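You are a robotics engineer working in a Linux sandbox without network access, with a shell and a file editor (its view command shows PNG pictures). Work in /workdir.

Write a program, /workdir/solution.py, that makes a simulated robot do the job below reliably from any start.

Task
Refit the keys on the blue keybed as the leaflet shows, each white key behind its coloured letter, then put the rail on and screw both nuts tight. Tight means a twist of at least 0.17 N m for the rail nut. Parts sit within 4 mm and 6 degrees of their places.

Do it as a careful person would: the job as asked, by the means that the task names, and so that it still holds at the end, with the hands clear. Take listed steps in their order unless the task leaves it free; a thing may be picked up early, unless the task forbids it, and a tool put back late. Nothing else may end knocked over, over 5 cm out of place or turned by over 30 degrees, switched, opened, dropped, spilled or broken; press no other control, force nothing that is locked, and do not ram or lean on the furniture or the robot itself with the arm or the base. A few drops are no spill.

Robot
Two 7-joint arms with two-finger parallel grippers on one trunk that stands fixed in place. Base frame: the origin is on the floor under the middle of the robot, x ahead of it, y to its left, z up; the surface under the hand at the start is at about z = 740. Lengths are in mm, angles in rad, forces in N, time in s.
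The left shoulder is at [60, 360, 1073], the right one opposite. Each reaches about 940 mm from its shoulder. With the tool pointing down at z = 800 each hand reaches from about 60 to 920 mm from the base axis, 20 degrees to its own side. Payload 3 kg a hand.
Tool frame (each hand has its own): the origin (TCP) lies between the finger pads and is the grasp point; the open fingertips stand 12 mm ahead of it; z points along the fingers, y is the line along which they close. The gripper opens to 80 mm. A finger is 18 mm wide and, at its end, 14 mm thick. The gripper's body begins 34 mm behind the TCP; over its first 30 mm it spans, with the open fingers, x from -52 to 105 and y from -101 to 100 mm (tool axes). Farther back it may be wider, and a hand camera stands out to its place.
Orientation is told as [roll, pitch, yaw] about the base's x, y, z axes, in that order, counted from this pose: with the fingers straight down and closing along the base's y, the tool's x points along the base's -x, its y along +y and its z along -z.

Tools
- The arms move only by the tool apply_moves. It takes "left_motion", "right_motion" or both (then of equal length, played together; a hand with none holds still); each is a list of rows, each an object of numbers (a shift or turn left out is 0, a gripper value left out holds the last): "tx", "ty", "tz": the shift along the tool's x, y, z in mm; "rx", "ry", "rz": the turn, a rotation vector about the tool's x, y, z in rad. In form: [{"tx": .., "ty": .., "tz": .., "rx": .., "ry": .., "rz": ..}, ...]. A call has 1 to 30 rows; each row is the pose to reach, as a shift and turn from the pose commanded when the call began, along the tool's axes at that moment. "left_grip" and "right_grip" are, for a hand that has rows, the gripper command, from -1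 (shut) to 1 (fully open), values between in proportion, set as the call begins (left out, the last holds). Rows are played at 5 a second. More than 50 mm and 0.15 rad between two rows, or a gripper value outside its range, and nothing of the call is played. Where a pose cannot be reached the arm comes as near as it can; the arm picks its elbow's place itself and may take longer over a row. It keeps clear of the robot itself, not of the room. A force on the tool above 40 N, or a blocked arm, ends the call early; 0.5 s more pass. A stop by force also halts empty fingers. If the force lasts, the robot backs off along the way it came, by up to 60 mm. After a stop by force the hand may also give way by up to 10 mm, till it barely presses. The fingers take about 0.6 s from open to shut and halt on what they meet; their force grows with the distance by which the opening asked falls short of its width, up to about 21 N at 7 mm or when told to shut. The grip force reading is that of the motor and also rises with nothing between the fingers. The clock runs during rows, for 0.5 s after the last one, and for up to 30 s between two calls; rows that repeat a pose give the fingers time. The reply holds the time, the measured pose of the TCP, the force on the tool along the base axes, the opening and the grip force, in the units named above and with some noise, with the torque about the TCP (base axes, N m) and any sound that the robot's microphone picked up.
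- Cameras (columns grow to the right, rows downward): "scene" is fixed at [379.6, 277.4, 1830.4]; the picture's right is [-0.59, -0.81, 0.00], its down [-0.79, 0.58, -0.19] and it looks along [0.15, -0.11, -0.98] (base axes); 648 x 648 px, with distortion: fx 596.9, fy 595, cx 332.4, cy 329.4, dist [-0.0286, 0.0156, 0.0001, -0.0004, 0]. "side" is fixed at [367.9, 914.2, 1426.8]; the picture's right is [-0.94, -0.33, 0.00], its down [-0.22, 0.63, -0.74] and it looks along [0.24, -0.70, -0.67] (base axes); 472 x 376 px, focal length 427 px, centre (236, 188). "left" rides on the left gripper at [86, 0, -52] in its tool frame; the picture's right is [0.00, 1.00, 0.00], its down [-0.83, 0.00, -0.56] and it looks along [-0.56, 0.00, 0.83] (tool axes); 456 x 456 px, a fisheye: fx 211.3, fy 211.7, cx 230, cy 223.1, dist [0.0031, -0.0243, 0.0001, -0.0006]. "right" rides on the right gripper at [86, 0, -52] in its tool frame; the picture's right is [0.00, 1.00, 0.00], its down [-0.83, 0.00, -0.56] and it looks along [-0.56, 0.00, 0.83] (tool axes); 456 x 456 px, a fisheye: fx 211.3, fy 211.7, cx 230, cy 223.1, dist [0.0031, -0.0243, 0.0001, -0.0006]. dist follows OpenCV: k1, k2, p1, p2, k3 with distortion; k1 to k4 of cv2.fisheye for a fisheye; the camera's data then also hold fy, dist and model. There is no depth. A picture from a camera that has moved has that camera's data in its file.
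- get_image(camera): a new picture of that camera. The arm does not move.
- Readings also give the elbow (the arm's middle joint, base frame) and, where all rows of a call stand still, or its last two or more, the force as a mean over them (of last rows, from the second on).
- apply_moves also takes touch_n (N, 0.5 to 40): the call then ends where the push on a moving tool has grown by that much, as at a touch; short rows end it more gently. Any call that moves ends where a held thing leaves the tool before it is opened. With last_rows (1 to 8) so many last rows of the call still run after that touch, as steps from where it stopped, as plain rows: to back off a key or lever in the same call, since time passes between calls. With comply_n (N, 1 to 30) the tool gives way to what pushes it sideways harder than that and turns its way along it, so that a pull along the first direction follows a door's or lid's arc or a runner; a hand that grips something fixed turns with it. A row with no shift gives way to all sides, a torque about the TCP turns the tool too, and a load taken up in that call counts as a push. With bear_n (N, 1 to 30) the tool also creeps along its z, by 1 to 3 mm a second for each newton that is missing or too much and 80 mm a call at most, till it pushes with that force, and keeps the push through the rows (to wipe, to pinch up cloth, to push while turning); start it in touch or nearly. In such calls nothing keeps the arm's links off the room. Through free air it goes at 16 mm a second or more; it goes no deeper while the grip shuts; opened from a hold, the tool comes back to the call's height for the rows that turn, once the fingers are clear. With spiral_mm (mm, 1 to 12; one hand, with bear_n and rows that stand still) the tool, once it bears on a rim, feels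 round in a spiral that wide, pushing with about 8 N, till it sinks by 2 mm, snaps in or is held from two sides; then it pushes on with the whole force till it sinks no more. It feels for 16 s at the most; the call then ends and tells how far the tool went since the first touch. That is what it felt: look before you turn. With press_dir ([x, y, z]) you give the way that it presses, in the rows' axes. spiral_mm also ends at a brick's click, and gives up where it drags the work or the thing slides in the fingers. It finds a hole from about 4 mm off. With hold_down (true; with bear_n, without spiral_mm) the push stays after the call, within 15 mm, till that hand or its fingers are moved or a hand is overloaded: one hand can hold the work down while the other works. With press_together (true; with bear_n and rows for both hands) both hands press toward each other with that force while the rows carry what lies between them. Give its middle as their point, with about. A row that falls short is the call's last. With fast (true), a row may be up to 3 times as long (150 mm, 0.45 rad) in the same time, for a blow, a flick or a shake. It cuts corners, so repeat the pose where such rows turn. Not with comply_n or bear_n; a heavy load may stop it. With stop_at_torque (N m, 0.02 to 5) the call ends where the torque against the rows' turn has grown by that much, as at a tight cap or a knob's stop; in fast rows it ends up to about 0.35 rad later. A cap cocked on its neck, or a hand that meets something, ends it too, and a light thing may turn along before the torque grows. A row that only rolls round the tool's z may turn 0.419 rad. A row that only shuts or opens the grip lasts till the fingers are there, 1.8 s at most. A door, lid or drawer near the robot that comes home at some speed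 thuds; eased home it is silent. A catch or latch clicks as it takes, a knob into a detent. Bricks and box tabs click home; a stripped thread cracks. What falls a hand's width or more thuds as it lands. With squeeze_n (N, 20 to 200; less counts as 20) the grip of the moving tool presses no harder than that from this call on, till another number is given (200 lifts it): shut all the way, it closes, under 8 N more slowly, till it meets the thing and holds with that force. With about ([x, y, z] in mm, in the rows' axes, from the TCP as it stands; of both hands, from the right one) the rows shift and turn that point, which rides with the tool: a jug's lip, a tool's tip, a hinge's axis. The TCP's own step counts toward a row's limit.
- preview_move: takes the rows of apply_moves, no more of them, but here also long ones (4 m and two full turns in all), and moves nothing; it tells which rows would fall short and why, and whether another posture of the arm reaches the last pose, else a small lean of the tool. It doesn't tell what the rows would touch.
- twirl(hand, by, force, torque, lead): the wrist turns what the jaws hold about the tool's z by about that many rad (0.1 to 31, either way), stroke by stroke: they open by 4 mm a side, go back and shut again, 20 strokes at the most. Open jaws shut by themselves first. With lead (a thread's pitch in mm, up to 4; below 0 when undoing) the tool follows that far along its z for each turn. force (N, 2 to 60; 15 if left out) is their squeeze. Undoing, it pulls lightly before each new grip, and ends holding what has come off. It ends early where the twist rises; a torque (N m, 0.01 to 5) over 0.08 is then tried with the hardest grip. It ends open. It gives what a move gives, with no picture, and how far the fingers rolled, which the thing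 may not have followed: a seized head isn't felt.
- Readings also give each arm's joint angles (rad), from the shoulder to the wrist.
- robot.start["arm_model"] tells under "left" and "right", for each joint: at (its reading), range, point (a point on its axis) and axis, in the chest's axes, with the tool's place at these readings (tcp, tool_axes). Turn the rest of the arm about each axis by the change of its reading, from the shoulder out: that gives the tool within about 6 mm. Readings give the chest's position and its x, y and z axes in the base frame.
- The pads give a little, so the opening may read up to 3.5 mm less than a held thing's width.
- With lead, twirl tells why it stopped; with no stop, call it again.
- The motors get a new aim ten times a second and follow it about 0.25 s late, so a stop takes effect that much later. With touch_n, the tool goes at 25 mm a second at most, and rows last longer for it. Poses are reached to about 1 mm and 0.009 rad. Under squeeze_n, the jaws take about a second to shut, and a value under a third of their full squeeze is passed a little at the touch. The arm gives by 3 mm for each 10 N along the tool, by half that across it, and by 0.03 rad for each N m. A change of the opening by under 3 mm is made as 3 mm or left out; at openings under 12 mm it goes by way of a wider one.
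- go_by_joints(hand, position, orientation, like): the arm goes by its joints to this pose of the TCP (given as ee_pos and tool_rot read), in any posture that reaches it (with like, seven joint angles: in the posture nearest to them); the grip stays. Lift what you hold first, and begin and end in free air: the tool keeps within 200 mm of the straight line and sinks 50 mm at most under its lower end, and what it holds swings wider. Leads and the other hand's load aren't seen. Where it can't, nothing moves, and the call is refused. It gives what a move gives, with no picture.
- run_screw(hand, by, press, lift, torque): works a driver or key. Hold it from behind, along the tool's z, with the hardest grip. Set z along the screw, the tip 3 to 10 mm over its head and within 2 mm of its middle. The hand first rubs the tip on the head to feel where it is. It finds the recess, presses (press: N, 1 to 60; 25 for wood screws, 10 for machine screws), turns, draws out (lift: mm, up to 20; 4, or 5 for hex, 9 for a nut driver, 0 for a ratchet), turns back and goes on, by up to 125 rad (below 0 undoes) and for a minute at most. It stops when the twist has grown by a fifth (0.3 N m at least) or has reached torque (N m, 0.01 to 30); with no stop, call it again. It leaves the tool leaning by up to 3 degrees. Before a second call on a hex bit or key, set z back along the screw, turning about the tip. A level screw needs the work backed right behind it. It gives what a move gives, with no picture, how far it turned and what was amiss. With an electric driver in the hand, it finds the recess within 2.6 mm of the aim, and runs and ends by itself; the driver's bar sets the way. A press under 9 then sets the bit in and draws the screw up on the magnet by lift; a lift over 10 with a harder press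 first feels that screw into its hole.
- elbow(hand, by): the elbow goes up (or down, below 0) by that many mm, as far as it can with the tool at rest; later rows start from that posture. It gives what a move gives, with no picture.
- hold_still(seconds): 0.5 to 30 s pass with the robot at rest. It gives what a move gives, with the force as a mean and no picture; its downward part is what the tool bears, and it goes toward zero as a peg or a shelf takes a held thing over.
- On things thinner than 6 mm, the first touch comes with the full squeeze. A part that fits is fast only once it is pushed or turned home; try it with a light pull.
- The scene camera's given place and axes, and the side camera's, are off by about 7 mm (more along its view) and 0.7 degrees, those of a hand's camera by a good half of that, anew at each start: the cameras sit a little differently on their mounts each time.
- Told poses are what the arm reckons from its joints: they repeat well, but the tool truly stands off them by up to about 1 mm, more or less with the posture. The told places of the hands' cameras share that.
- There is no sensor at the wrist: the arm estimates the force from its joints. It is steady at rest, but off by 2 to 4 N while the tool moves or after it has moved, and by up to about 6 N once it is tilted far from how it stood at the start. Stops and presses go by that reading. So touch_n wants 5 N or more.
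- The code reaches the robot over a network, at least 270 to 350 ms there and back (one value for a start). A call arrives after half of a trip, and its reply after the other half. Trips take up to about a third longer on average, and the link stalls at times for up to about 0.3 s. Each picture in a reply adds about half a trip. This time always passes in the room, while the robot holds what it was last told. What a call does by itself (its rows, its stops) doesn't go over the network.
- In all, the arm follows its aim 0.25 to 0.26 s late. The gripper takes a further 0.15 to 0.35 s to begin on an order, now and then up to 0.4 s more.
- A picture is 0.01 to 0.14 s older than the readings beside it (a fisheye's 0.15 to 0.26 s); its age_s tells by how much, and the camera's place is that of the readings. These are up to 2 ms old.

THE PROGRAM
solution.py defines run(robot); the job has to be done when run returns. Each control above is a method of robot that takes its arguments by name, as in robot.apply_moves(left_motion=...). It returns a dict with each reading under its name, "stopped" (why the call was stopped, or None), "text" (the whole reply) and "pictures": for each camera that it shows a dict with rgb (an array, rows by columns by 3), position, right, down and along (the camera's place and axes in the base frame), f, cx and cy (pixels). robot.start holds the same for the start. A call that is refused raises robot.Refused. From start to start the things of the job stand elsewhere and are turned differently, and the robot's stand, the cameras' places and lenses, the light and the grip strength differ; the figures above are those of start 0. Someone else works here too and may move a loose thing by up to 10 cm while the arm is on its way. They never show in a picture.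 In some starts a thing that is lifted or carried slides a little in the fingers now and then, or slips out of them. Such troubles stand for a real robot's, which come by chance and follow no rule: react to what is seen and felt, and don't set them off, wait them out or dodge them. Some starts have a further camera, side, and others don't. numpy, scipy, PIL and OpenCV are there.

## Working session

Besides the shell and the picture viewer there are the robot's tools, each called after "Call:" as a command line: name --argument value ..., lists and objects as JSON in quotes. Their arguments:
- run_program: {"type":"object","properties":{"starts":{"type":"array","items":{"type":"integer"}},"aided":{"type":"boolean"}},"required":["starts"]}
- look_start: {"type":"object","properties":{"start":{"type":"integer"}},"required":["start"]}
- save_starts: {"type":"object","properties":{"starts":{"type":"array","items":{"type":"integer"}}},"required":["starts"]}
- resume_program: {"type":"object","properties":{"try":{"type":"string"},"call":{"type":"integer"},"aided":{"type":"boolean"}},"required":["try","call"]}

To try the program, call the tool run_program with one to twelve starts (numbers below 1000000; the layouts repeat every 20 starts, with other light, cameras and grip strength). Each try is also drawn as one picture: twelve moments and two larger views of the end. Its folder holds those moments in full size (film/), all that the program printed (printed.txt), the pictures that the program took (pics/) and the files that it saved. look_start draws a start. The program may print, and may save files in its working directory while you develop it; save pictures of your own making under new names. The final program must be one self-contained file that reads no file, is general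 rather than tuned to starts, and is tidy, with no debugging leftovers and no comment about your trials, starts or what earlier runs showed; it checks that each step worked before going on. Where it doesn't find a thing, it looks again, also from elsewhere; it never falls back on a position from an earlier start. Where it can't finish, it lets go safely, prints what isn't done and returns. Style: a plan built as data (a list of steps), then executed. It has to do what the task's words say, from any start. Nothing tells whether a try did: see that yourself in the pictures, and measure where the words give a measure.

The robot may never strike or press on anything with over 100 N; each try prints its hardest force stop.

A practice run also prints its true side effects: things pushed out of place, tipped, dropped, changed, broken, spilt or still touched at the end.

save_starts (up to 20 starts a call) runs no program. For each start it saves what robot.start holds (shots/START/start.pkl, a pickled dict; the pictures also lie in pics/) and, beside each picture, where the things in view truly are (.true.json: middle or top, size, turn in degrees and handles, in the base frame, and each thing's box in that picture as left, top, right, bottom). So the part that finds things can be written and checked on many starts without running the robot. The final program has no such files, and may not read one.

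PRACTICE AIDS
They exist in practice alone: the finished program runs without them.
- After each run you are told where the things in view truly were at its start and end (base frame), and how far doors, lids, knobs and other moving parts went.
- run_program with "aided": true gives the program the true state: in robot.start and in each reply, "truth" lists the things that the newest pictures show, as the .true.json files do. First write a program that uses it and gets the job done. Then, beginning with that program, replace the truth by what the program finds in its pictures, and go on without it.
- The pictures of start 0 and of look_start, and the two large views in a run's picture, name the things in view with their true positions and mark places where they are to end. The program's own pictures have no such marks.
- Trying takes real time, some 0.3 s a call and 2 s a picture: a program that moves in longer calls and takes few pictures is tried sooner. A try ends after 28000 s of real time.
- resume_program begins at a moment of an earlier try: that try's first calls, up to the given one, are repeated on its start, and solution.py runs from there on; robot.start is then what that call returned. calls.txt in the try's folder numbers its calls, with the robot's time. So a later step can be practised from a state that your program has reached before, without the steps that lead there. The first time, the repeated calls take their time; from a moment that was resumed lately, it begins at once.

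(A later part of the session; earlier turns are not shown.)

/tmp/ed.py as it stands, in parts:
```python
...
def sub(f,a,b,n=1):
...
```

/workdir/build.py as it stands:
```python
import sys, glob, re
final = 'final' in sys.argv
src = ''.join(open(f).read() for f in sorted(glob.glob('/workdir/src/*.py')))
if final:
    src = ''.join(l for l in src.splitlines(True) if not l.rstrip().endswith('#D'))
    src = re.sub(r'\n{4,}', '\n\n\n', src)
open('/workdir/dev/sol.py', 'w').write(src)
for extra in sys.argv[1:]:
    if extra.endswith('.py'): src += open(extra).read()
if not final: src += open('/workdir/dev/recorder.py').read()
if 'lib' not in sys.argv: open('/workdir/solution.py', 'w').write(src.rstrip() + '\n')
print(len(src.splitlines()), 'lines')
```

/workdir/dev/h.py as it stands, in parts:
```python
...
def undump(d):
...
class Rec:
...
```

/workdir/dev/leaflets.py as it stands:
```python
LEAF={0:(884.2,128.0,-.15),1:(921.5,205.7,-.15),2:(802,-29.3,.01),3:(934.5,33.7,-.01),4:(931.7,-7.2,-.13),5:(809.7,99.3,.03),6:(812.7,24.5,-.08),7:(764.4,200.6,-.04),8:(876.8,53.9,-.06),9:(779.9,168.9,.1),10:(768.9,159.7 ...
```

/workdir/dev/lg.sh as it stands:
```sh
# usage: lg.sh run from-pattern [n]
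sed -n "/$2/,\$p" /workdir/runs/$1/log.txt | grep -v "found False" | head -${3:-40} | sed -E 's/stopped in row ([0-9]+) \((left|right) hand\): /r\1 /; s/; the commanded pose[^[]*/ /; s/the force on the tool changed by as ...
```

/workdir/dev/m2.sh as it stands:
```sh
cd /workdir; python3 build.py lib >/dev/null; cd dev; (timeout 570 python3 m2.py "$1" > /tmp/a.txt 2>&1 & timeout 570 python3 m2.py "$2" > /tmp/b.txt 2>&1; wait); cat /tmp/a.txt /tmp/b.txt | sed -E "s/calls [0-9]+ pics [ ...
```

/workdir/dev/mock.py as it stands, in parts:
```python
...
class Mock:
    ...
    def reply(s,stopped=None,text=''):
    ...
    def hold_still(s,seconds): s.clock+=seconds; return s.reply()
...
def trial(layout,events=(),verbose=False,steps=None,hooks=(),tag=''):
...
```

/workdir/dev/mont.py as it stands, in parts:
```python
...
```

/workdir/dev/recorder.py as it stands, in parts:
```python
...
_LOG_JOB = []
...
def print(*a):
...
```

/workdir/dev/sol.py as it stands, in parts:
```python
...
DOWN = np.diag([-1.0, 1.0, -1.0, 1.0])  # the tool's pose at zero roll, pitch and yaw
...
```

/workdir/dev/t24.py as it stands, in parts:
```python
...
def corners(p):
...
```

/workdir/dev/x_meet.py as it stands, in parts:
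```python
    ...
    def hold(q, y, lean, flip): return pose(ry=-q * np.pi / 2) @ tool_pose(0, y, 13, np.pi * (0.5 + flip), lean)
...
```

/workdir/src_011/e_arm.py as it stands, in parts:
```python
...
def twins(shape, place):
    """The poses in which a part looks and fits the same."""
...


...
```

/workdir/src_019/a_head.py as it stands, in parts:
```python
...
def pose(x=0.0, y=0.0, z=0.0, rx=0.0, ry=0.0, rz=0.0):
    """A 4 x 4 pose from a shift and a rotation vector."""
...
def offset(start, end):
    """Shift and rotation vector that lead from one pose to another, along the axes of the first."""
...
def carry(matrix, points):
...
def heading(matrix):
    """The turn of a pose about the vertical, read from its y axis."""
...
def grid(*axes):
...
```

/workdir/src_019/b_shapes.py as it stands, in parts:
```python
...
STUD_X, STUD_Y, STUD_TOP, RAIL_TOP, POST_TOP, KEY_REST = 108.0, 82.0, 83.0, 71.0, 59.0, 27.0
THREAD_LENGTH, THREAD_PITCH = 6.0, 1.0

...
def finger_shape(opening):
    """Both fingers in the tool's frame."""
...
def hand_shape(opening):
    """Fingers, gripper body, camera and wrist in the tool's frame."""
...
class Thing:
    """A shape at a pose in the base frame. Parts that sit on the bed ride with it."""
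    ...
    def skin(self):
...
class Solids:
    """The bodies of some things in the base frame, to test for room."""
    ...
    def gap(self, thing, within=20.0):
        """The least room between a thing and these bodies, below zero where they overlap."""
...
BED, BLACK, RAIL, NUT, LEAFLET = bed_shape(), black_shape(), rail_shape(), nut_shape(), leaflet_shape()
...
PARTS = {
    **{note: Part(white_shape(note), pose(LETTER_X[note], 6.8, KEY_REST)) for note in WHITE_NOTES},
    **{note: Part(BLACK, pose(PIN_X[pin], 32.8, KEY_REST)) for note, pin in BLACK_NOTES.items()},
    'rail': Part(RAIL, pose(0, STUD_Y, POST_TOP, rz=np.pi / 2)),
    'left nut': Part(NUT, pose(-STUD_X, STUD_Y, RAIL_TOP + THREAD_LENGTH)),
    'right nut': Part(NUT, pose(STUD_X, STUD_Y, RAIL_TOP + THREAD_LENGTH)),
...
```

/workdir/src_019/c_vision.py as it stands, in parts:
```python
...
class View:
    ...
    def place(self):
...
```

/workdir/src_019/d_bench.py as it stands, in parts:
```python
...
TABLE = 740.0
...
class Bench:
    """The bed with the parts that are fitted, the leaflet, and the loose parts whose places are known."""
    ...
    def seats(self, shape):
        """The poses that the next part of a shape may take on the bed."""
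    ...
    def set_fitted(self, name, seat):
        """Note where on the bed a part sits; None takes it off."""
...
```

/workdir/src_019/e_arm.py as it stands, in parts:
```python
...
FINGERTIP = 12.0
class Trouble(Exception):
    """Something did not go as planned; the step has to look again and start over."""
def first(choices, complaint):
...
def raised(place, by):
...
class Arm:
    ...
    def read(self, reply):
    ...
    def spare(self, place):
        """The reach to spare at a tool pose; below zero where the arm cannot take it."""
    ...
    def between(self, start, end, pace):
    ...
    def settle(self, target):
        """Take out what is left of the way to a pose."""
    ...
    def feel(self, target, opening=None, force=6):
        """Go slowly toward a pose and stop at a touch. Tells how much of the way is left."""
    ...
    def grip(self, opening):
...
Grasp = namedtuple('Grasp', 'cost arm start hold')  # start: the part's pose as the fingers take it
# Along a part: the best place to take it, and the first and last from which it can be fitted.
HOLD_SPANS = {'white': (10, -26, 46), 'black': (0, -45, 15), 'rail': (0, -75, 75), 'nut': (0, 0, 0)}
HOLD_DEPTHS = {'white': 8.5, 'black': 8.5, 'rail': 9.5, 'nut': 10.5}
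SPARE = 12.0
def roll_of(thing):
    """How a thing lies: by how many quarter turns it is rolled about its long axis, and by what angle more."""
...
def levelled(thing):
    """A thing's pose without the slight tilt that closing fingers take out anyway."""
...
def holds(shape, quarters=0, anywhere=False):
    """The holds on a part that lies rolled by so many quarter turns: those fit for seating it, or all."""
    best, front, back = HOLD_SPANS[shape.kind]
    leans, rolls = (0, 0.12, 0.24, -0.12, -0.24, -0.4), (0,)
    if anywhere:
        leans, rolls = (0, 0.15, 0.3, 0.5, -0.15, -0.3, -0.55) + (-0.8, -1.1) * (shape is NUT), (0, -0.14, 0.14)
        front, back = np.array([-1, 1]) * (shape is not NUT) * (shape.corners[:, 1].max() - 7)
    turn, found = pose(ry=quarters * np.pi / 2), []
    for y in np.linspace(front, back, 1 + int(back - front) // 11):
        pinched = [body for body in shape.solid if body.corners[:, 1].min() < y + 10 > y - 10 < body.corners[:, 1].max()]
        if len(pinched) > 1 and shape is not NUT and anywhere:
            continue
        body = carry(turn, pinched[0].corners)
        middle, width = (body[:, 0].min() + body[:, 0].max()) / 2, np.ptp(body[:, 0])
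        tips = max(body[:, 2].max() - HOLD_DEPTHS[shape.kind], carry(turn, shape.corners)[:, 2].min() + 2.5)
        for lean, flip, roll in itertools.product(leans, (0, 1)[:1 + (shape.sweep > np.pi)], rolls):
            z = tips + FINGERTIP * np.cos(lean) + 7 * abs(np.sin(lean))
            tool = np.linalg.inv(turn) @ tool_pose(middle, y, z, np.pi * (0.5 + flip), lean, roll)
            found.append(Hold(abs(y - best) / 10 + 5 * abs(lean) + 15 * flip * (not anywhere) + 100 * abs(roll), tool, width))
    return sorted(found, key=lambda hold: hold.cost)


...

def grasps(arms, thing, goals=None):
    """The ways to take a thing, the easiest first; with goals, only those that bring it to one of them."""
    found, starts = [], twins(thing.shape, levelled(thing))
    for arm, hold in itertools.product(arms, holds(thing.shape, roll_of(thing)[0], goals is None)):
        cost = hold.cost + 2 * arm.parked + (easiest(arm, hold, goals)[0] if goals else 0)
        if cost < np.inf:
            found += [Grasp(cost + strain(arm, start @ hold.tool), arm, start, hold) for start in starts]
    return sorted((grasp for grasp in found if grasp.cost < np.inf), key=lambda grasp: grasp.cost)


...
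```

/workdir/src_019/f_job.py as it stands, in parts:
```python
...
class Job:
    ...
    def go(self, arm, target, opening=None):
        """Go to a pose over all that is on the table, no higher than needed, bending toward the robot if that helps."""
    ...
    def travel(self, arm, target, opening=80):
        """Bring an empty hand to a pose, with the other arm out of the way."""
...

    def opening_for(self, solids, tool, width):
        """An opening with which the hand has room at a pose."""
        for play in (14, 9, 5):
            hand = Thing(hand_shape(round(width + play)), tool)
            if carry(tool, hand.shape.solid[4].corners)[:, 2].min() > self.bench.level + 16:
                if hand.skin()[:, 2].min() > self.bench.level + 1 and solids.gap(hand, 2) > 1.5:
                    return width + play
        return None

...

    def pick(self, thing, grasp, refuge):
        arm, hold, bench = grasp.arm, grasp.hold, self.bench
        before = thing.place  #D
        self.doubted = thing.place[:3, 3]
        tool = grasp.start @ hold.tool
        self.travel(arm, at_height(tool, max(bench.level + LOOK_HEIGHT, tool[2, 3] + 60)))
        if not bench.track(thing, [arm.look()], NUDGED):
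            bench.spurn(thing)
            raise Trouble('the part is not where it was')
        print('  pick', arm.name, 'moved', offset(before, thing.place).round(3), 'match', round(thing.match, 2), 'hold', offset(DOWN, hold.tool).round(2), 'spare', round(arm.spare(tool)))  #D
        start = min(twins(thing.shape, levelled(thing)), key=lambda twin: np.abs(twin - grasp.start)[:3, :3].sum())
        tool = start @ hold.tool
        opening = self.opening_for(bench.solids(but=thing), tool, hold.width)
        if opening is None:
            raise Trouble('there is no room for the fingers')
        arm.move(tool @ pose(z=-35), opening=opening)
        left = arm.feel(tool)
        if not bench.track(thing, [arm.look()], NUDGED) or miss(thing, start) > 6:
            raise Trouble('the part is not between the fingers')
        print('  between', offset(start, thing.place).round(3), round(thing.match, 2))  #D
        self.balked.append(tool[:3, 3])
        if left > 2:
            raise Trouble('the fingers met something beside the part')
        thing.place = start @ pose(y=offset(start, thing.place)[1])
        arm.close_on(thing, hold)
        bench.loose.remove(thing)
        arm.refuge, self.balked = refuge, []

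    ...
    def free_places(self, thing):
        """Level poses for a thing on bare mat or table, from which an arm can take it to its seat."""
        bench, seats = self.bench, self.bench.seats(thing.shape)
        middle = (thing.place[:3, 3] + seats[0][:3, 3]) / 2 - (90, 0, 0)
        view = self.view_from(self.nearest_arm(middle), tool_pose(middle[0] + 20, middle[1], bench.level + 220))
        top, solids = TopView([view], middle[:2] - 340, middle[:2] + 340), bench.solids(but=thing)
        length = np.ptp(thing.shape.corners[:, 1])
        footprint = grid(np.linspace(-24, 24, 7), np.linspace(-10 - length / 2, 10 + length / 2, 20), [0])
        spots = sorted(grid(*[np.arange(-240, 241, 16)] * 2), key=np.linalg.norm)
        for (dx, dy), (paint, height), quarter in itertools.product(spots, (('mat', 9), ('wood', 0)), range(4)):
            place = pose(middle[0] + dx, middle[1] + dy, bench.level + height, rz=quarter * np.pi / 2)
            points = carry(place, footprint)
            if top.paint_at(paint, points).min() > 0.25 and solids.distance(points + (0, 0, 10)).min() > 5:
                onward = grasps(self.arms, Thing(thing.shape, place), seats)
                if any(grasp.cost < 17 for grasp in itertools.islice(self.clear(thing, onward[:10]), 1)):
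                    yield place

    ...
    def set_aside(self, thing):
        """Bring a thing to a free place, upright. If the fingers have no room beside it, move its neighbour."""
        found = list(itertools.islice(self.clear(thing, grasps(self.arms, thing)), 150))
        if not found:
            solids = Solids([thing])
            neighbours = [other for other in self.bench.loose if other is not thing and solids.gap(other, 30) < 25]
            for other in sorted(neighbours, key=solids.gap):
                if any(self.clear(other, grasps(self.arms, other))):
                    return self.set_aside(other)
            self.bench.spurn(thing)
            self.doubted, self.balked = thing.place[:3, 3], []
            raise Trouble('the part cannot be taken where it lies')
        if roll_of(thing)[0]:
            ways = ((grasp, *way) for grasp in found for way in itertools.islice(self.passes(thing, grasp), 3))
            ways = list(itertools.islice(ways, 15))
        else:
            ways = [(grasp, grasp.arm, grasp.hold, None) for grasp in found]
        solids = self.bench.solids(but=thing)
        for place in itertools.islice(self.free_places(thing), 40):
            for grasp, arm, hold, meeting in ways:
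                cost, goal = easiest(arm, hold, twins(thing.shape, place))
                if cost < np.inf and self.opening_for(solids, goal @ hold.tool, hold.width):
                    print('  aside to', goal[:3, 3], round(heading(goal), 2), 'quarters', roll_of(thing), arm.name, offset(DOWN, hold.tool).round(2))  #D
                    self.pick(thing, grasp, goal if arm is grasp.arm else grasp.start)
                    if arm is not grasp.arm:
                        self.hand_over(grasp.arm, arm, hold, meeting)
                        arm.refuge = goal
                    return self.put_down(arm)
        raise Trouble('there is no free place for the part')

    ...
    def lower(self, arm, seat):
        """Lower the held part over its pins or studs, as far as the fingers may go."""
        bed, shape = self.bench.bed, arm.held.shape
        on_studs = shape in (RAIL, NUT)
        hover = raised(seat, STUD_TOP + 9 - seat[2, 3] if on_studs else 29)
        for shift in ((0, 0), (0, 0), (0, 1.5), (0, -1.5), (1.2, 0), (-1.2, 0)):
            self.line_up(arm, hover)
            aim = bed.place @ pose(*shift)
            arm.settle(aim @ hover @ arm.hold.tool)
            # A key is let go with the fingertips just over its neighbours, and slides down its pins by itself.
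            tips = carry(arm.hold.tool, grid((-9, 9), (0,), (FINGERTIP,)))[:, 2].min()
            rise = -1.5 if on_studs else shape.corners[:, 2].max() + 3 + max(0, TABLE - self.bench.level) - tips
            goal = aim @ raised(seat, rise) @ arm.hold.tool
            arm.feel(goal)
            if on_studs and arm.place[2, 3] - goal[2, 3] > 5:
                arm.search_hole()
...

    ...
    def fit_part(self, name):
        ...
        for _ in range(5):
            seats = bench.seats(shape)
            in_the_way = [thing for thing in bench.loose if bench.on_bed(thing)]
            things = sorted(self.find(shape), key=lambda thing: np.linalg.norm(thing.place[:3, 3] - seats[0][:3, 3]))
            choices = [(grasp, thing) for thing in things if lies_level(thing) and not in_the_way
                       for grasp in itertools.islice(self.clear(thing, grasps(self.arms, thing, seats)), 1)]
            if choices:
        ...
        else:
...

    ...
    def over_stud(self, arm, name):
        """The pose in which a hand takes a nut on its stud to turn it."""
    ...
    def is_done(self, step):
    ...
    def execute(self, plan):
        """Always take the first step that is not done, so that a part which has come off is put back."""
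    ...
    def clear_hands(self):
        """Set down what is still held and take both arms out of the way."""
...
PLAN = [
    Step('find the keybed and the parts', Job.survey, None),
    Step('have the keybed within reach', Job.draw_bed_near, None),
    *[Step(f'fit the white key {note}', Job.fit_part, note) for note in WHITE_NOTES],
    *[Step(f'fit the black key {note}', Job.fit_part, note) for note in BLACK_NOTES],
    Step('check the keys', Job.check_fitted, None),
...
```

```bash
cd /workdir; bash dev/lg.sh 019_start54 "^fit the black key A sharp 0" 60 | grep -v "^ STOP" | sed -E 's/ bed .*//; s/ F .*//' | head -28; cat dev/cs.py; python3 - <<'E'
import sys; sys.path.insert(0,'dev')
from h import *
for run,st in (('019_start50','G sharp'),('019_start54','A sharp')):
    r=Rec(run)
    for k,c in enumerate(r.tracks):
        if st in c['step'] and c['thing'][0]=='black' and c['by']=='see_held':
            t=undump(c['after']); tr=r.log['views'][c['views'][0]]['truth']
            u=min((x for x in tr if x['name']=='black key'),key=lambda x:np.linalg.norm(np.array(x['centre'])-t.place[:3,3]))
            print(run[-2:],k,carry(t.place,(0,0,15.3)).round(1),round(np.degrees(heading(t.place)),1),round(np.degrees(t.place[2,1]),1),'|',u['centre'],u['yaw'],u['tilt'],u['foot_top_z'])
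E
```

```text
fit the black key A sharp 0 494
 pick right moved [-0.035 3.874 -2.613 0 0.015 -0.002] match 0.83 hold [0. 3. -34.1 0. 0. -1.57] spare 71
 between [-0.912 1.45 0.968 0 0.015 -0.005] 0.9
 grip 11.2 39.3
 held [-0.176 -0.459 1.173 0.011 0 0. ] 0.84
 down: rise 12.9 left [0.6 0.3 -4.5] z 817.5
 held [-0.343 -0.061 0.758 -0.019 0 0.001] 0.84
 down: rise 13.5 left [-0.3 0.3 -4.5] z 817.5
 held [0.378 -0.121 -0.171 -0.023 0 -0.001] 0.83
 down: rise 13.5 left [-0.7 0.7 -4.7] z 817.8
 held [-0.309 -0.57 0.478 -0.023 0 0. ] 0.84
 held [0.193 0.094 0.41 0 0 -0. ] 0.85
 down: rise 14.6 left [0.1 0.1 -3.6] z 816.9
 held [-0.258 0.341 0.289 -0.028 0 -0.003] 0.82
 down: rise 15.1 left [-0.8 0.5 -3. ] z 816.7
 SHORT right [-2.11 1.2 -6.69 -0. 0 0. ] [738. -17. 821.] [0.796, 1.004, -0.452, 1.283, 0.422, 0.878, 0.272]
 held [-0.011 -0.139 0.418 0 0 -0.001] 0.81
 down: rise 15.7 left [-0.4 -0.3 -3.9] z 817.8
fit the black key A sharp: the part does not go onto its pins
fit the black key A sharp 1 583
 look again [704.704 35.51 740.443]
 pick right moved [0.15 -3.53 -1.378 0 0. 0.007] match 0.87 hold [0. 3. -34.1 0. 0. -1.57] spare 71
 between [-0.146 -1.046 1.445 0 0 -0.006] 0.95
 grip 10.9 39.2
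 held [-0.335 -1.023 1.561 0.022 0 0.001] 0.78
 down: rise 13.3 left [-0.1 0.1 -1. ] z 814.1
 elbow [-0.07, -0.436, -0.457, 2.62, -0.232, 0.935, -0.354] 
 seated True (np.float64(0.72), 5, np.float64(0.8))
# usage: cs.py run:k ... -> montage of track cases redone with the present code (crop round the thing)
from h import *
ims=[]; R={}
for a in sys.argv[1:]:
    run,k=a.split(':'); r=R.setdefault(run,None) or Rec(run); R[run]=r
    t,others,V,c=r.case(int(k))
    for v,i in zip(V,c['views']): v.camera.gain=r.log['views'][i]['gain']
    b=Bench(); b.bed=next((o for o in others if o.shape is BED),t); b.loose=[o for o in others+[t] if o.shape not in (BED,LEAFLET)]
    p0=t.place; ok=b.track(t,V,c['doubt']); print(a,c['by'],ok,round(t.match,2),offset(p0,t.place).round(2))
    im=draw(V[0],[t],others,sc=2,gain=1.5); px=V[0].project(t.skin()).clip(0,455)*2
    m=((px.min(0)+px.max(0))/2).astype(int).clip(225,912-225); im=im[m[1]-225:m[1]+225,m[0]-225:m[0]+225].copy()
    cv2.putText(im,a[-8:],(5,20),0,0.7,(0,255,255),2); ims.append(im)
n=min(3,len(ims))
while len(ims)%n: ims.append(ims[0]*0)
cv2.imwrite('/workdir/v/a.png',np.vstack([np.hstack(ims[i:i+n]) for i in range(0,len(ims),n)]))
50 74 [624.6 130.6 809.5] -80.3 -1.5 | [625.0, 131.0, 808.0] -80.0 1 [792.0, 825.0]
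50 76 [626.4 130.3 813.8] -80.4 -1.2 | [627.0, 130.0, 812.0] -80.0 0 [796.0, 827.0]
50 78 [626.2 130.5 812.8] -80.4 -0.7 | [627.0, 130.0, 810.0] -80.0 2 [793.0, 827.0]
50 80 [626.7 129.2 810.2] -80.4 -0.8 | [627.0, 129.0, 809.0] -80.0 2 [793.0, 824.0]
50 82 [626.1 130.9 813.4] -80.3 -0.9 | [627.0, 130.0, 811.0] -80.0 1 [795.0, 827.0]
50 84 [625.8 131.  811.5] -80.3 -1.9 | [627.0, 130.0, 809.0] -80.0 2 [793.0, 825.0]
50 86 [626.5 130.2 813. ] -80.2 -0.5 | [627.0, 129.0, 810.0] -80.0 2 [792.0, 827.0]
50 88 [625.2 130.7 814.3] -80.2 -0.8 | [627.0, 129.0, 809.0] -81.0 2 [793.0, 825.0]
50 90 [626.4 131.3 813.6] -80.2 -1.0 | [629.0, 129.0, 807.0] -81.0 3 [791.0, 823.0]
50 92 [625.4 131.1 812.1] -80.7 -2.0 | [628.0, 128.0, 805.0] -81.0 3 [789.0, 821.0]
50 94 [626.2 129.8 812.6] -80.2 -0.3 | [629.0, 127.0, 806.0] -81.0 3 [790.0, 822.0]
50 105 [626.6 130.2 812.7] -80.7 0.4 | [626.0, 130.0, 812.0] -80.0 1 [796.0, 829.0]
54 80 [722.3 -14.4 812. ] -89.4 1.1 | [718.0, -15.0, 814.0] -89.0 1 [797.0, 831.0]
54 82 [723.5 -15.1 811.9] -89.8 -1.3 | [719.0, -15.0, 813.0] -90.0 0 [797.0, 829.0]
54 84 [723.4 -15.2 811.6] -89.7 -1.1 | [719.0, -15.0, 813.0] -90.0 0 [797.0, 828.0]
54 86 [723.5 -14.6 812.6] -89.7 -1.2 | [718.0, -15.0, 813.0] -90.0 1 [798.0, 829.0]
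54 88 [723.3 -14.6 812. ] -89.7 0.1 | [718.0, -15.0, 813.0] -90.0 1 [796.0, 830.0]
54 90 [725.2 -14.1 811.3] -89.9 -1.8 | [719.0, -14.0, 812.0] -90.0 1 [796.0, 828.0]
54 92 [724.1 -14.6 811.3] -89.5 -1.9 | [718.0, -15.0, 812.0] -89.0 1 [796.0, 828.0]
54 97 [721.9 -15.1 812.3] -89.4 1.0 | [722.0, -15.0, 813.0] -89.0 1 [797.0, 829.0]
```

```bash
cd /workdir/dev; python3 cs.py 019_start50:76 019_start50:92 019_start50:105 019_start54:78 019_start54:82 019_start54:97
```

```text
019_start50:76 see_held True 0.84 [-0.54 -0.35  1.03 -0.01  0.01 -0.  ]
019_start50:92 see_held True 0.66 [-0.31 -1.2   0.08 -0.03  0.    0.  ]
019_start50:105 see_held True 0.72 [-0.29 -0.49  0.56  0.01 -0.   -0.  ]
019_start54:78 pick True 0.83 [-0.04  3.87 -2.61 -0.01  0.01 -0.  ]
019_start54:82 see_held True 0.84 [-0.34 -0.06  0.76 -0.02 -0.    0.  ]
019_start54:97 see_held True 0.78 [-0.34 -1.02  1.56  0.02 -0.01  0.  ]
```

View /workdir/v/a.png

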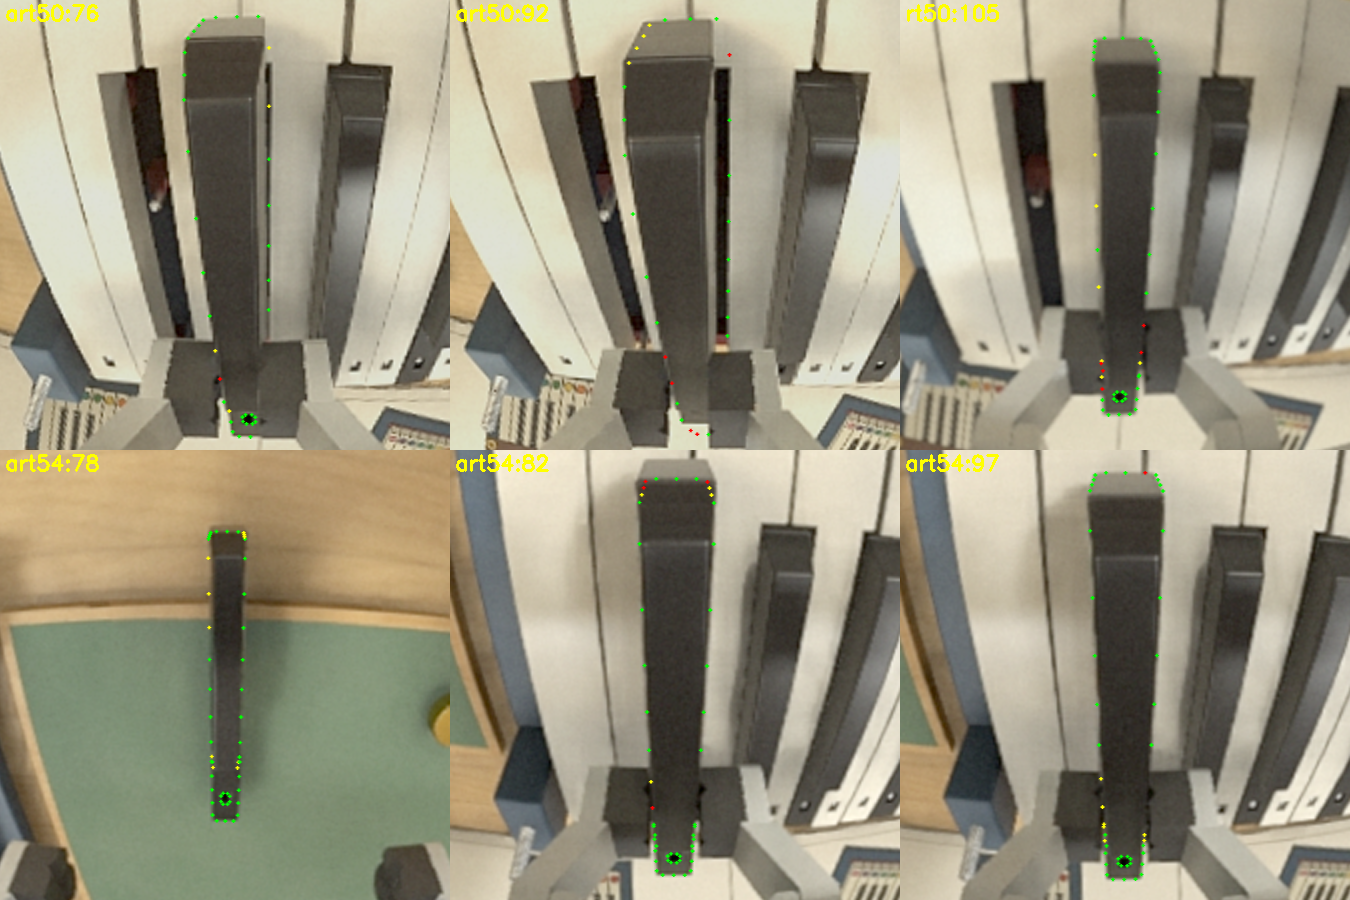

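```bash
cd /workdir; python3 - <<'E'
import sys; sys.path.insert(0,'/tmp')
from ed import sub
f='src/e_arm.py'
sub(f,"""# Along a part: the best place to take it, and the first and last from which it can be fitted.
HOLD_SPANS = {'white': (10, -26, 46), 'black': (0, -45, 15),""","""# Along a part: the best place to take it, and the first and last from which it can be fitted.
# A black key is taken behind its cap, whose tapered sides would let it roll between the fingers.
HOLD_SPANS = {'white': (10, -26, 46), 'black': (37, 37, 48),""")
f='src/f_job.py'
sub(f,"rise = -1.5 if on_studs else shape.corners[:, 2].max() + 3 +","rise = -1.5 if on_studs else KEY_HEIGHT + 3 +")
sub('src/b_shapes.py',"THREAD_LENGTH, THREAD_PITCH = 6.0, 1.0","KEY_HEIGHT, THREAD_LENGTH, THREAD_PITCH = 20.0, 6.0, 1.0")
a=open(f).read(); i=a.index('    def opening_for('); j=a.index('    def pick(')
a=a[:i]+'''    def opening_for(self, solids, tool, width, room):
        """An opening with which the hand has so much room at a pose."""
        for play in (14, 9, 5):
            hand = Thing(hand_shape(round(width + play)), tool)
            if carry(tool, hand.shape.solid[4].corners)[:, 2].min() > self.bench.level + 14 + room:
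                if hand.skin()[:, 2].min() > self.bench.level + min(room, 1) and solids.gap(hand, room + 1) > room:
                    return width + play
        return None

    def clear(self, thing, found, rooms=(4, 1.5)):
        """Those grasps that leave room for the hand, the roomy ones first."""
        solids = self.bench.solids(but=thing)
        for room, grasp in itertools.product(rooms, found):
            tool = grasp.start @ grasp.hold.tool
            if all(np.linalg.norm(tool[:3, 3] - point) > 14 for point in self.balked):
                if self.opening_for(solids, tool, grasp.hold.width, room):
                    yield grasp

'''+a[j:]
open(f,'w').write(a)
sub(f,"""        opening = self.opening_for(bench.solids(but=thing), tool, hold.width)
        if opening is None:
            raise Trouble('there is no room for the fingers')
""","""        openings = (self.opening_for(bench.solids(but=thing), tool, hold.width, room) for room in (1.5, 0))
        opening = first(filter(None, openings), 'there is no room for the fingers')
""")
sub(f,"self.clear(thing, onward[:10]), 1))","self.clear(thing, onward[:10], [6]), 1))")
sub(f,"self.opening_for(solids, goal @ hold.tool, hold.width):","self.opening_for(solids, goal @ hold.tool, hold.width, 4):")
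E
python3 build.py lib; cd dev; (timeout 550 python3 mock.py "range(0,20,2)" > /tmp/a.txt 2>&1 & timeout 550 python3 mock.py "range(1,20,2)" > /tmp/b.txt 2>&1; wait); cat /tmp/a.txt /tmp/b.txt | sed -E 's/calls [0-9]+ pics [0-9]+ //' | cut -c1-200; python3 ev.py 019_start45 019_start48
```

```text
1741 lines
0  OK seated 16 clock 917 carries 17 spare 14 cpu 20 ["fit the black key C sharp: left ['hand-bed'] touch=None"] []
2  OK seated 16 clock 894 carries 16 spare 24 cpu 18 ["fit the black key C sharp: left ['hand-bed'] touch=None"] []
4  OK seated 16 clock 984 carries 19 spare 13 cpu 23 [] []
6  OK seated 16 clock 862 carries 16 spare 38 cpu 18 ["fit the black key C sharp: left ['hand-bed'] touch=None"] []
8  OK seated 16 clock 887 carries 16 spare 14 cpu 18 ["fit the black key C sharp: left ['hand-bed'] touch=None"] []
10  OK seated 16 clock 854 carries 16 spare 20 cpu 15 ["fit the black key C sharp: left ['hand-bed'] touch=None"] []
12  OK seated 16 clock 853 carries 16 spare 43 cpu 16 ["fit the black key C sharp: left ['hand-bed'] touch=None"] []
14  OK seated 16 clock 913 carries 17 spare 16 cpu 17 ["fit the black key C sharp: left ['hand-bed'] touch=None"] []
16  OK seated 16 clock 847 carries 16 spare 40 cpu 16 ["fit the black key C sharp: left ['hand-bed'] touch=None"] []
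18  OK seated 16 clock 853 carries 16 spare 14 cpu 17 ["fit the black key C sharp: left ['hand-bed'] touch=None"] []
1  OK seated 16 clock 954 carries 20 spare 13 cpu 21 ["fit the black key C sharp: left ['hand-bed'] touch=None"] []
3  OK seated 16 clock 951 carries 18 spare 13 cpu 21 ["fit the black key C sharp: left ['hand-bed'] touch=None"] []
5  OK seated 16 clock 902 carries 17 spare 28 cpu 19 ["fit the black key C sharp: left ['hand-bed'] touch=None"] []
7  OK seated 16 clock 897 carries 16 spare 26 cpu 19 ["fit the black key C sharp: right ['hand-bed'] touch=None"] []
9  OK seated 16 clock 838 carries 16 spare 39 cpu 16 ["fit the black key C sharp: left ['hand-bed'] touch=None"] []
11  OK seated 16 clock 823 carries 16 spare 22 cpu 15 ["fit the black key C sharp: left ['hand-bed'] touch=None"] []
13  OK seated 16 clock 1035 carries 19 spare 14 cpu 24 ["fit the black key C sharp: left ['hand-bed'] touch=None"] []
15  OK seated 16 clock 936 carries 18 spare 23 cpu 19 ["fit the black key C sharp: left ['hand-bed'] touch=None"] []
17  OK seated 16 clock 911 carries 17 spare 17 cpu 18 ["fit the black key C sharp: left ['hand-bed'] touch=None"] []
19  OK seated 16 clock 858 carries 16 spare 21 cpu 16 ["fit the black key C sharp: left ['hand-bed'] touch=None"] []
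019_start45
   14 he white key C ('red dot key', (598.0, -189.0, 759.0), -90.0, 0)
   82 he left nut on ('rail nut', (646.0, -98.0, 756.0), -98.0, 0)
019_start48
   14 he white key C ('red dot key', (670.0, -214.0, 759.0), -93.0, 0)
   21 he white key C ('red dot key', (506.0, -10.0, 750.0), 0.0, 0)
```

```bash
cd /workdir; python3 - <<'E'
import sys; sys.path.insert(0,'/tmp')
from ed import sub
f='src/e_arm.py'
sub(f,"""# A black key is taken behind its cap, whose tapered sides would let it roll between the fingers.
HOLD_SPANS = {'white': (10, -26, 46), 'black': (37, 37, 48),""","""HOLD_SPANS = {'white': (10, -26, 46), 'black': (22, -18, 48),""")
sub(f,"""        tips = max(body[:, 2].max() - HOLD_DEPTHS[shape.kind], carry(turn, shape.corners)[:, 2].min() + 2.5)
""","""        top = body[:, 2].max() if anywhere else min(body[:, 2].max(), KEY_HEIGHT)  # a black key's tapered cap would roll
        tips = max(top - HOLD_DEPTHS[shape.kind], carry(turn, shape.corners)[:, 2].min() + 2.5)
""")
sub(f,'''def grasps(arms, thing, goals=None):
    """The ways to take a thing, the easiest first; with goals, only those that bring it to one of them."""
    found, starts = [], twins(thing.shape, levelled(thing))
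    for arm, hold in itertools.product(arms, holds(thing.shape, roll_of(thing)[0], goals is None)):
''','''def release_height(shape, hold):
    """How far over its seat a part is let go. A key slides the last way, as the fingers stay over its neighbours."""
    tips = carry(hold.tool, grid((-9, 9), (0,), (FINGERTIP,)))[:, 2].min()
    return 0.0 if shape in (RAIL, NUT) else KEY_HEIGHT + 3 - tips


def seating_holds(shape, bench):
    """The holds for seating the next part of a shape; those cost more that leave little room to open the fingers."""
    solids, seat, found = Solids([bench.bed]), bench.seats(shape)[0], []
    for hold in holds(shape):
        fingers = Thing(finger_shape(round(hold.width + 10)), raised(seat, release_height(shape, hold)) @ hold.tool)
        found.append(hold._replace(cost=hold.cost + 15 * (2 - solids.gap(fingers, 2))))
    return found


def grasps(arms, thing, choices=None, goals=None):
    """The ways to take a thing, the easiest first: by any hold, or by those choices that bring it to a goal."""
    found, starts = [], twins(thing.shape, levelled(thing))
    for arm, hold in itertools.product(arms, choices or holds(thing.shape, roll_of(thing)[0], True)):
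''')
f='src/f_job.py'
sub(f,"""            # A key is let go with the fingertips just over its neighbours, and slides down its pins by itself.
            tips = carry(arm.hold.tool, grid((-9, 9), (0,), (FINGERTIP,)))[:, 2].min()
            rise = -1.5 if on_studs else KEY_HEIGHT + 3 + max(0, TABLE - self.bench.level) - tips
""","""            rise = -1.5 if on_studs else release_height(shape, arm.hold) + max(0, TABLE - self.bench.level)
""")
sub(f,"bench, seats = self.bench, self.bench.seats(thing.shape)\n","bench, seats, choices = self.bench, self.bench.seats(thing.shape), seating_holds(thing.shape, self.bench)\n")
sub(f,"Thing(thing.shape, place), seats)","Thing(thing.shape, place), choices, seats)")
sub(f,"""            seats = bench.seats(shape)
""","""            seats, fitting = bench.seats(shape), seating_holds(shape, bench)
""")
sub(f,"grasps(self.arms, thing, seats)), 1)]","grasps(self.arms, thing, fitting, seats)), 1)]")
E
python3 build.py lib; cd dev; python3 - <<'E'
from h import *
b=Bench()
for n,(sh,seat) in PARTS.items():
    H=sorted(seating_holds(sh,b),key=lambda h:h.cost)
    print(n,[(round(h.cost,1),round(h.tool[1,3]),round(float(np.arcsin(h.tool[1,2])),2)) for h in H[:4]],round(release_height(sh,H[0]),1),H[0].width)
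    b.set_fitted(n,seat)
E
```

```text
1754 lines
C [(np.float64(0.0), 10, 0.0), (np.float64(0.6), 10, 0.12), (np.float64(0.6), 10, -0.12), (np.float64(1.2), -2, 0.0)] 11.5 13.100000000000001
D [(np.float64(0.0), 10, 0.0), (np.float64(0.6), 10, 0.12), (np.float64(0.6), 10, -0.12), (np.float64(1.2), -2, 0.0)] 11.5 13.1
E [(np.float64(0.0), 10, 0.0), (np.float64(0.6), 10, 0.12), (np.float64(0.6), 10, -0.12), (np.float64(1.2), -2, 0.0)] 11.5 13.100000000000001
F [(np.float64(0.0), 10, 0.0), (np.float64(0.6), 10, 0.12), (np.float64(0.6), 10, -0.12), (np.float64(1.2), -2, 0.0)] 11.5 12.399999999999999
G [(np.float64(0.0), 10, 0.0), (np.float64(0.6), 10, 0.12), (np.float64(0.6), 10, -0.12), (np.float64(1.2), -2, 0.0)] 11.5 12.4
A [(np.float64(0.0), 10, 0.0), (np.float64(0.6), 10, 0.12), (np.float64(0.6), 10, -0.12), (np.float64(1.2), -2, 0.0)] 11.5 12.4
B [(np.float64(0.0), 10, 0.0), (np.float64(0.6), 10, 0.12), (np.float64(0.6), 10, -0.12), (np.float64(1.2), -2, 0.0)] 11.5 12.399999999999999
high C [(np.float64(0.0), 10, 0.0), (np.float64(0.6), 10, 0.12), (np.float64(0.6), 10, -0.12), (np.float64(1.2), -2, 0.0)] 11.5 22.5
C sharp [(np.float64(0.7), 15, 0.0), (np.float64(1.3), 15, 0.12), (np.float64(1.3), 15, -0.12), (np.float64(1.8), 4, 0.0)] 11.5 12.0
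D sharp [(np.float64(1.5), 37, 0.0), (np.float64(2.1), 37, 0.12), (np.float64(2.1), 37, -0.12), (np.float64(2.6), 48, 0.0)] 11.5 12.0
F sharp [(np.float64(0.4), 26, 0.0), (np.float64(0.7), 15, 0.0), (np.float64(1.0), 26, 0.12), (np.float64(1.0), 26, -0.12)] 11.5 12.0
G sharp [(np.float64(1.5), 37, 0.0), (np.float64(2.1), 37, 0.12), (np.float64(2.1), 37, -0.12), (np.float64(2.6), 48, 0.0)] 11.5 12.0
A sharp [(np.float64(1.5), 37, 0.0), (np.float64(2.1), 37, 0.12), (np.float64(2.1), 37, -0.12), (np.float64(2.6), 48, 0.0)] 11.5 12.0
rail [(np.float64(0.6), -6, 0.0), (np.float64(0.6), 6, 0.0), (np.float64(1.2), -6, 0.12), (np.float64(1.2), -6, -0.12)] 0.0 32.0
left nut [(np.float64(0.0), 0, 0.0), (np.float64(0.6), 0, 0.12), (np.float64(0.6), 0, -0.12), (np.float64(1.2), 0, 0.24)] 0.0 24.6
right nut [(np.float64(0.0), 0, 0.0), (np.float64(0.6), 0, 0.12), (np.float64(0.6), 0, -0.12), (np.float64(1.2), 0, 0.24)] 0.0 24.6
```

```bash
cd /workdir; sed -i "s/'black': (22, -18, 48)/'black': (33, -18, 48)/" src/e_arm.py; cat > dev/x_drop.py <<'E'


# ---- development only: let go of parts in mid-carry, to try the recovery
_rng = None
_drops = {}
_move = Arm.move
def _mv(self, *targets, pace=45, opening=None):
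    step = _LOG_JOB[0].step
    if self.held and _drops.get(step.part) and step.action is Job.fit_part and np.linalg.norm(targets[-1][:2, 3] - self.place[:2, 3]) > 60:
        _drops[step.part] -= 1
        way = sum([self.between(a, b, pace) for a, b in zip([self.place] + list(targets), targets)], [])
        k = int(_rng.integers(2, len(way)))
        for i in range(0, k, 20): self.play([way[j] for j in range(i, min(k, i + 20))])
        roll = _rng.normal() * 0.12
        thing, self.held = self.held, None
        self.play([self.place @ pose(z=-4, rx=np.clip(roll, -.14, .14))] + [way[min(k, len(way) - 1)] @ pose(z=-4, rx=np.clip(roll, -.14, .14) * 0.5)], self.hold.width + 9) if np.linalg.norm(offset(self.place, way[min(k, len(way) - 1)])[3:]) < 0.07 else self.play(way[k:k + 2], self.hold.width + 9)
        print('  DROP', step.part, k, len(way), thing.place[:3, 3].round())
        self.held = thing
        self.grip(0)
    return _move(self, *targets, pace=pace, opening=opening)
Arm.move = _mv


def twist(job, name):
    arm = max(job.arms, key=lambda arm: (min(arm.spare(job.over_stud(arm, name)), 40), not arm.parked))
    tool = job.over_stud(arm, name)
    job.travel(arm, raised(tool, 28), 36); arm.settle(raised(tool, 20)); arm.feel(tool)
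    def tz(s): return job.robot.hold_still(seconds=s)[arm.name + '_torque'][2]
    for _ in range(2):
        arm.grip(0); a = [tz(2), tz(2)]
        arm.play([arm.place @ pose(rz=0.05 * k) for k in range(1, 6)]); b = [arm.reply[arm.name + '_torque'][2], tz(0.5), tz(2), tz(2)]
        arm.grip(36); print('  twist', name, a, b, [tz(2), tz(2)])


def run(robot):
    global _rng
    np.set_printoptions(precision=3, suppress=True, linewidth=200)
    _rng = np.random.default_rng(int(sum(robot.start['left_ee_pos']) * 10 + robot.start['pictures']['scene']['rgb'].sum()))
    names = list(PARTS)
    for n in [*_rng.choice(names[:8], DROPS[0], replace=False), *_rng.choice(names[8:13], DROPS[1], replace=False), *_rng.choice(names[13:], DROPS[2], replace=False)]: _drops[str(n)] = 1
    job = Job(robot)
    plan = PLAN if TWIST else PLAN[:-3] + PLAN[-1:]
    job.execute(plan)
    left = [step.title for step in plan if not job.is_done(step)]
    if not left and TWIST:
        for name in ('left nut', 'right nut'): twist(job, name)
    job.clear_hands()
    print('Not done: ' + '; '.join(left[:2]) if left else 'Done: all')
DROPS, TWIST = (1, 1, 1), True
E
python3 build.py dev/x_drop.py; cd dev; (timeout 550 python3 mock.py "range(0,20,4)" > /tmp/a.txt 2>&1 & timeout 550 python3 mock.py "range(1,20,3)" > /tmp/b.txt 2>&1; wait); cat /tmp/a.txt /tmp/b.txt | sed -E 's/calls [0-9]+ pics [0-9]+ //' | cut -c1-150 | grep -v "\[\] \[\]"; wc -l /tmp/a.txt /tmp/b.txt
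```

```text
1803 lines
16  OK seated 16 clock 847 carries 16 spare 40 cpu 19 ["fit the black key A sharp: right ['hand-black'] touch=None"] []
1  OK seated 16 clock 920 carries 19 spare 12 cpu 21 ["fit the black key G sharp: left ['hand-black'] touch=None"] []
13  OK seated 16 clock 992 carries 18 spare 12 cpu 25 ["fit the black key A sharp: right ['hand-black'] touch=None"] []
16  OK seated 16 clock 847 carries 16 spare 40 cpu 18 ["fit the black key A sharp: right ['hand-black'] touch=None"] []
   5 /tmp/a.txt
   7 /tmp/b.txt
  12 total
```

```bash
cd /workdir/dev; cat > stack.py <<'E'
from mock import *
import traceback as tb
old=Mock.say
def say(s,m):
    if f'{s.job.step}: {m}' not in s.warn: print(m,[f.name+':'+str(f.lineno) for f in tb.extract_stack() if 'sol.py' in f.filename][-5:], s.open, [(h,offset(s.bed.place@pose(rz=np.pi/2)@DOWN,s.tool[h]).round(2)) for h in s.tool if h in m[:6]])
    old(s,m)
Mock.say=say
trial(int(sys.argv[1]))
E
python3 stack.py 16 | cut -c1-300
```

```text
right ['hand-black'] touch=None ['execute:1659', 'fit_part:1511', 'let_go:1012', 'grip:997', 'play:925'] {'left': 80.0, 'right': 17.0} [('right', array([-25.8 , -50.36, -63.8 ,  -0.  ,  -0.24,   0.  ]))]
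16  OK seated 16 clock 847 calls 319 pics 87 carries 16 spare 40 cpu 18 ["fit the black key A sharp: right ['hand-black'] touch=None"] []
```

```bash
cd /workdir; python3 - <<'E'
f='src/e_arm.py'
a=open(f).read(); i=a.index('def seating_holds('); j=a.index('def grasps(')
a=a[:i]+'''def seating_holds(shape, bench):
    """The holds for the next part of a shape that leave room to open the fingers over its seat."""
    solids, seat = Solids([bench.bed]), bench.seats(shape)[0]
    rooms = [solids.gap(Thing(finger_shape(round(hold.width + 10)), raised(seat, release_height(shape, hold)) @ hold.tool), 1.5)
             for hold in holds(shape)]
    return [hold for hold, room in zip(holds(shape), rooms) if room > max(rooms) - 0.3]


'''+a[j:]
open(f,'w').write(a)
E
python3 build.py dev/x_drop.py; cd dev; (timeout 550 python3 mock.py "range(0,20,2)" > /tmp/a.txt 2>&1 & timeout 550 python3 mock.py "range(1,20,2)" > /tmp/b.txt 2>&1; wait); cat /tmp/a.txt /tmp/b.txt | sed -E 's/calls [0-9]+ pics [0-9]+ //' | cut -c1-150 | grep -v "OK.*\[\] \[\]"; cat /tmp/a.txt /tmp/b.txt | awk '{printf "%s:%s ", $1, $12}'
```

```text
1802 lines
0:17 2:16 4:19 6:16 8:16 10:16 12:16 14:17 16:16 18:16 1:20 3:18 5:17 7:16 9:16 11:16 13:19 15:18 17:17 19:16 
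```

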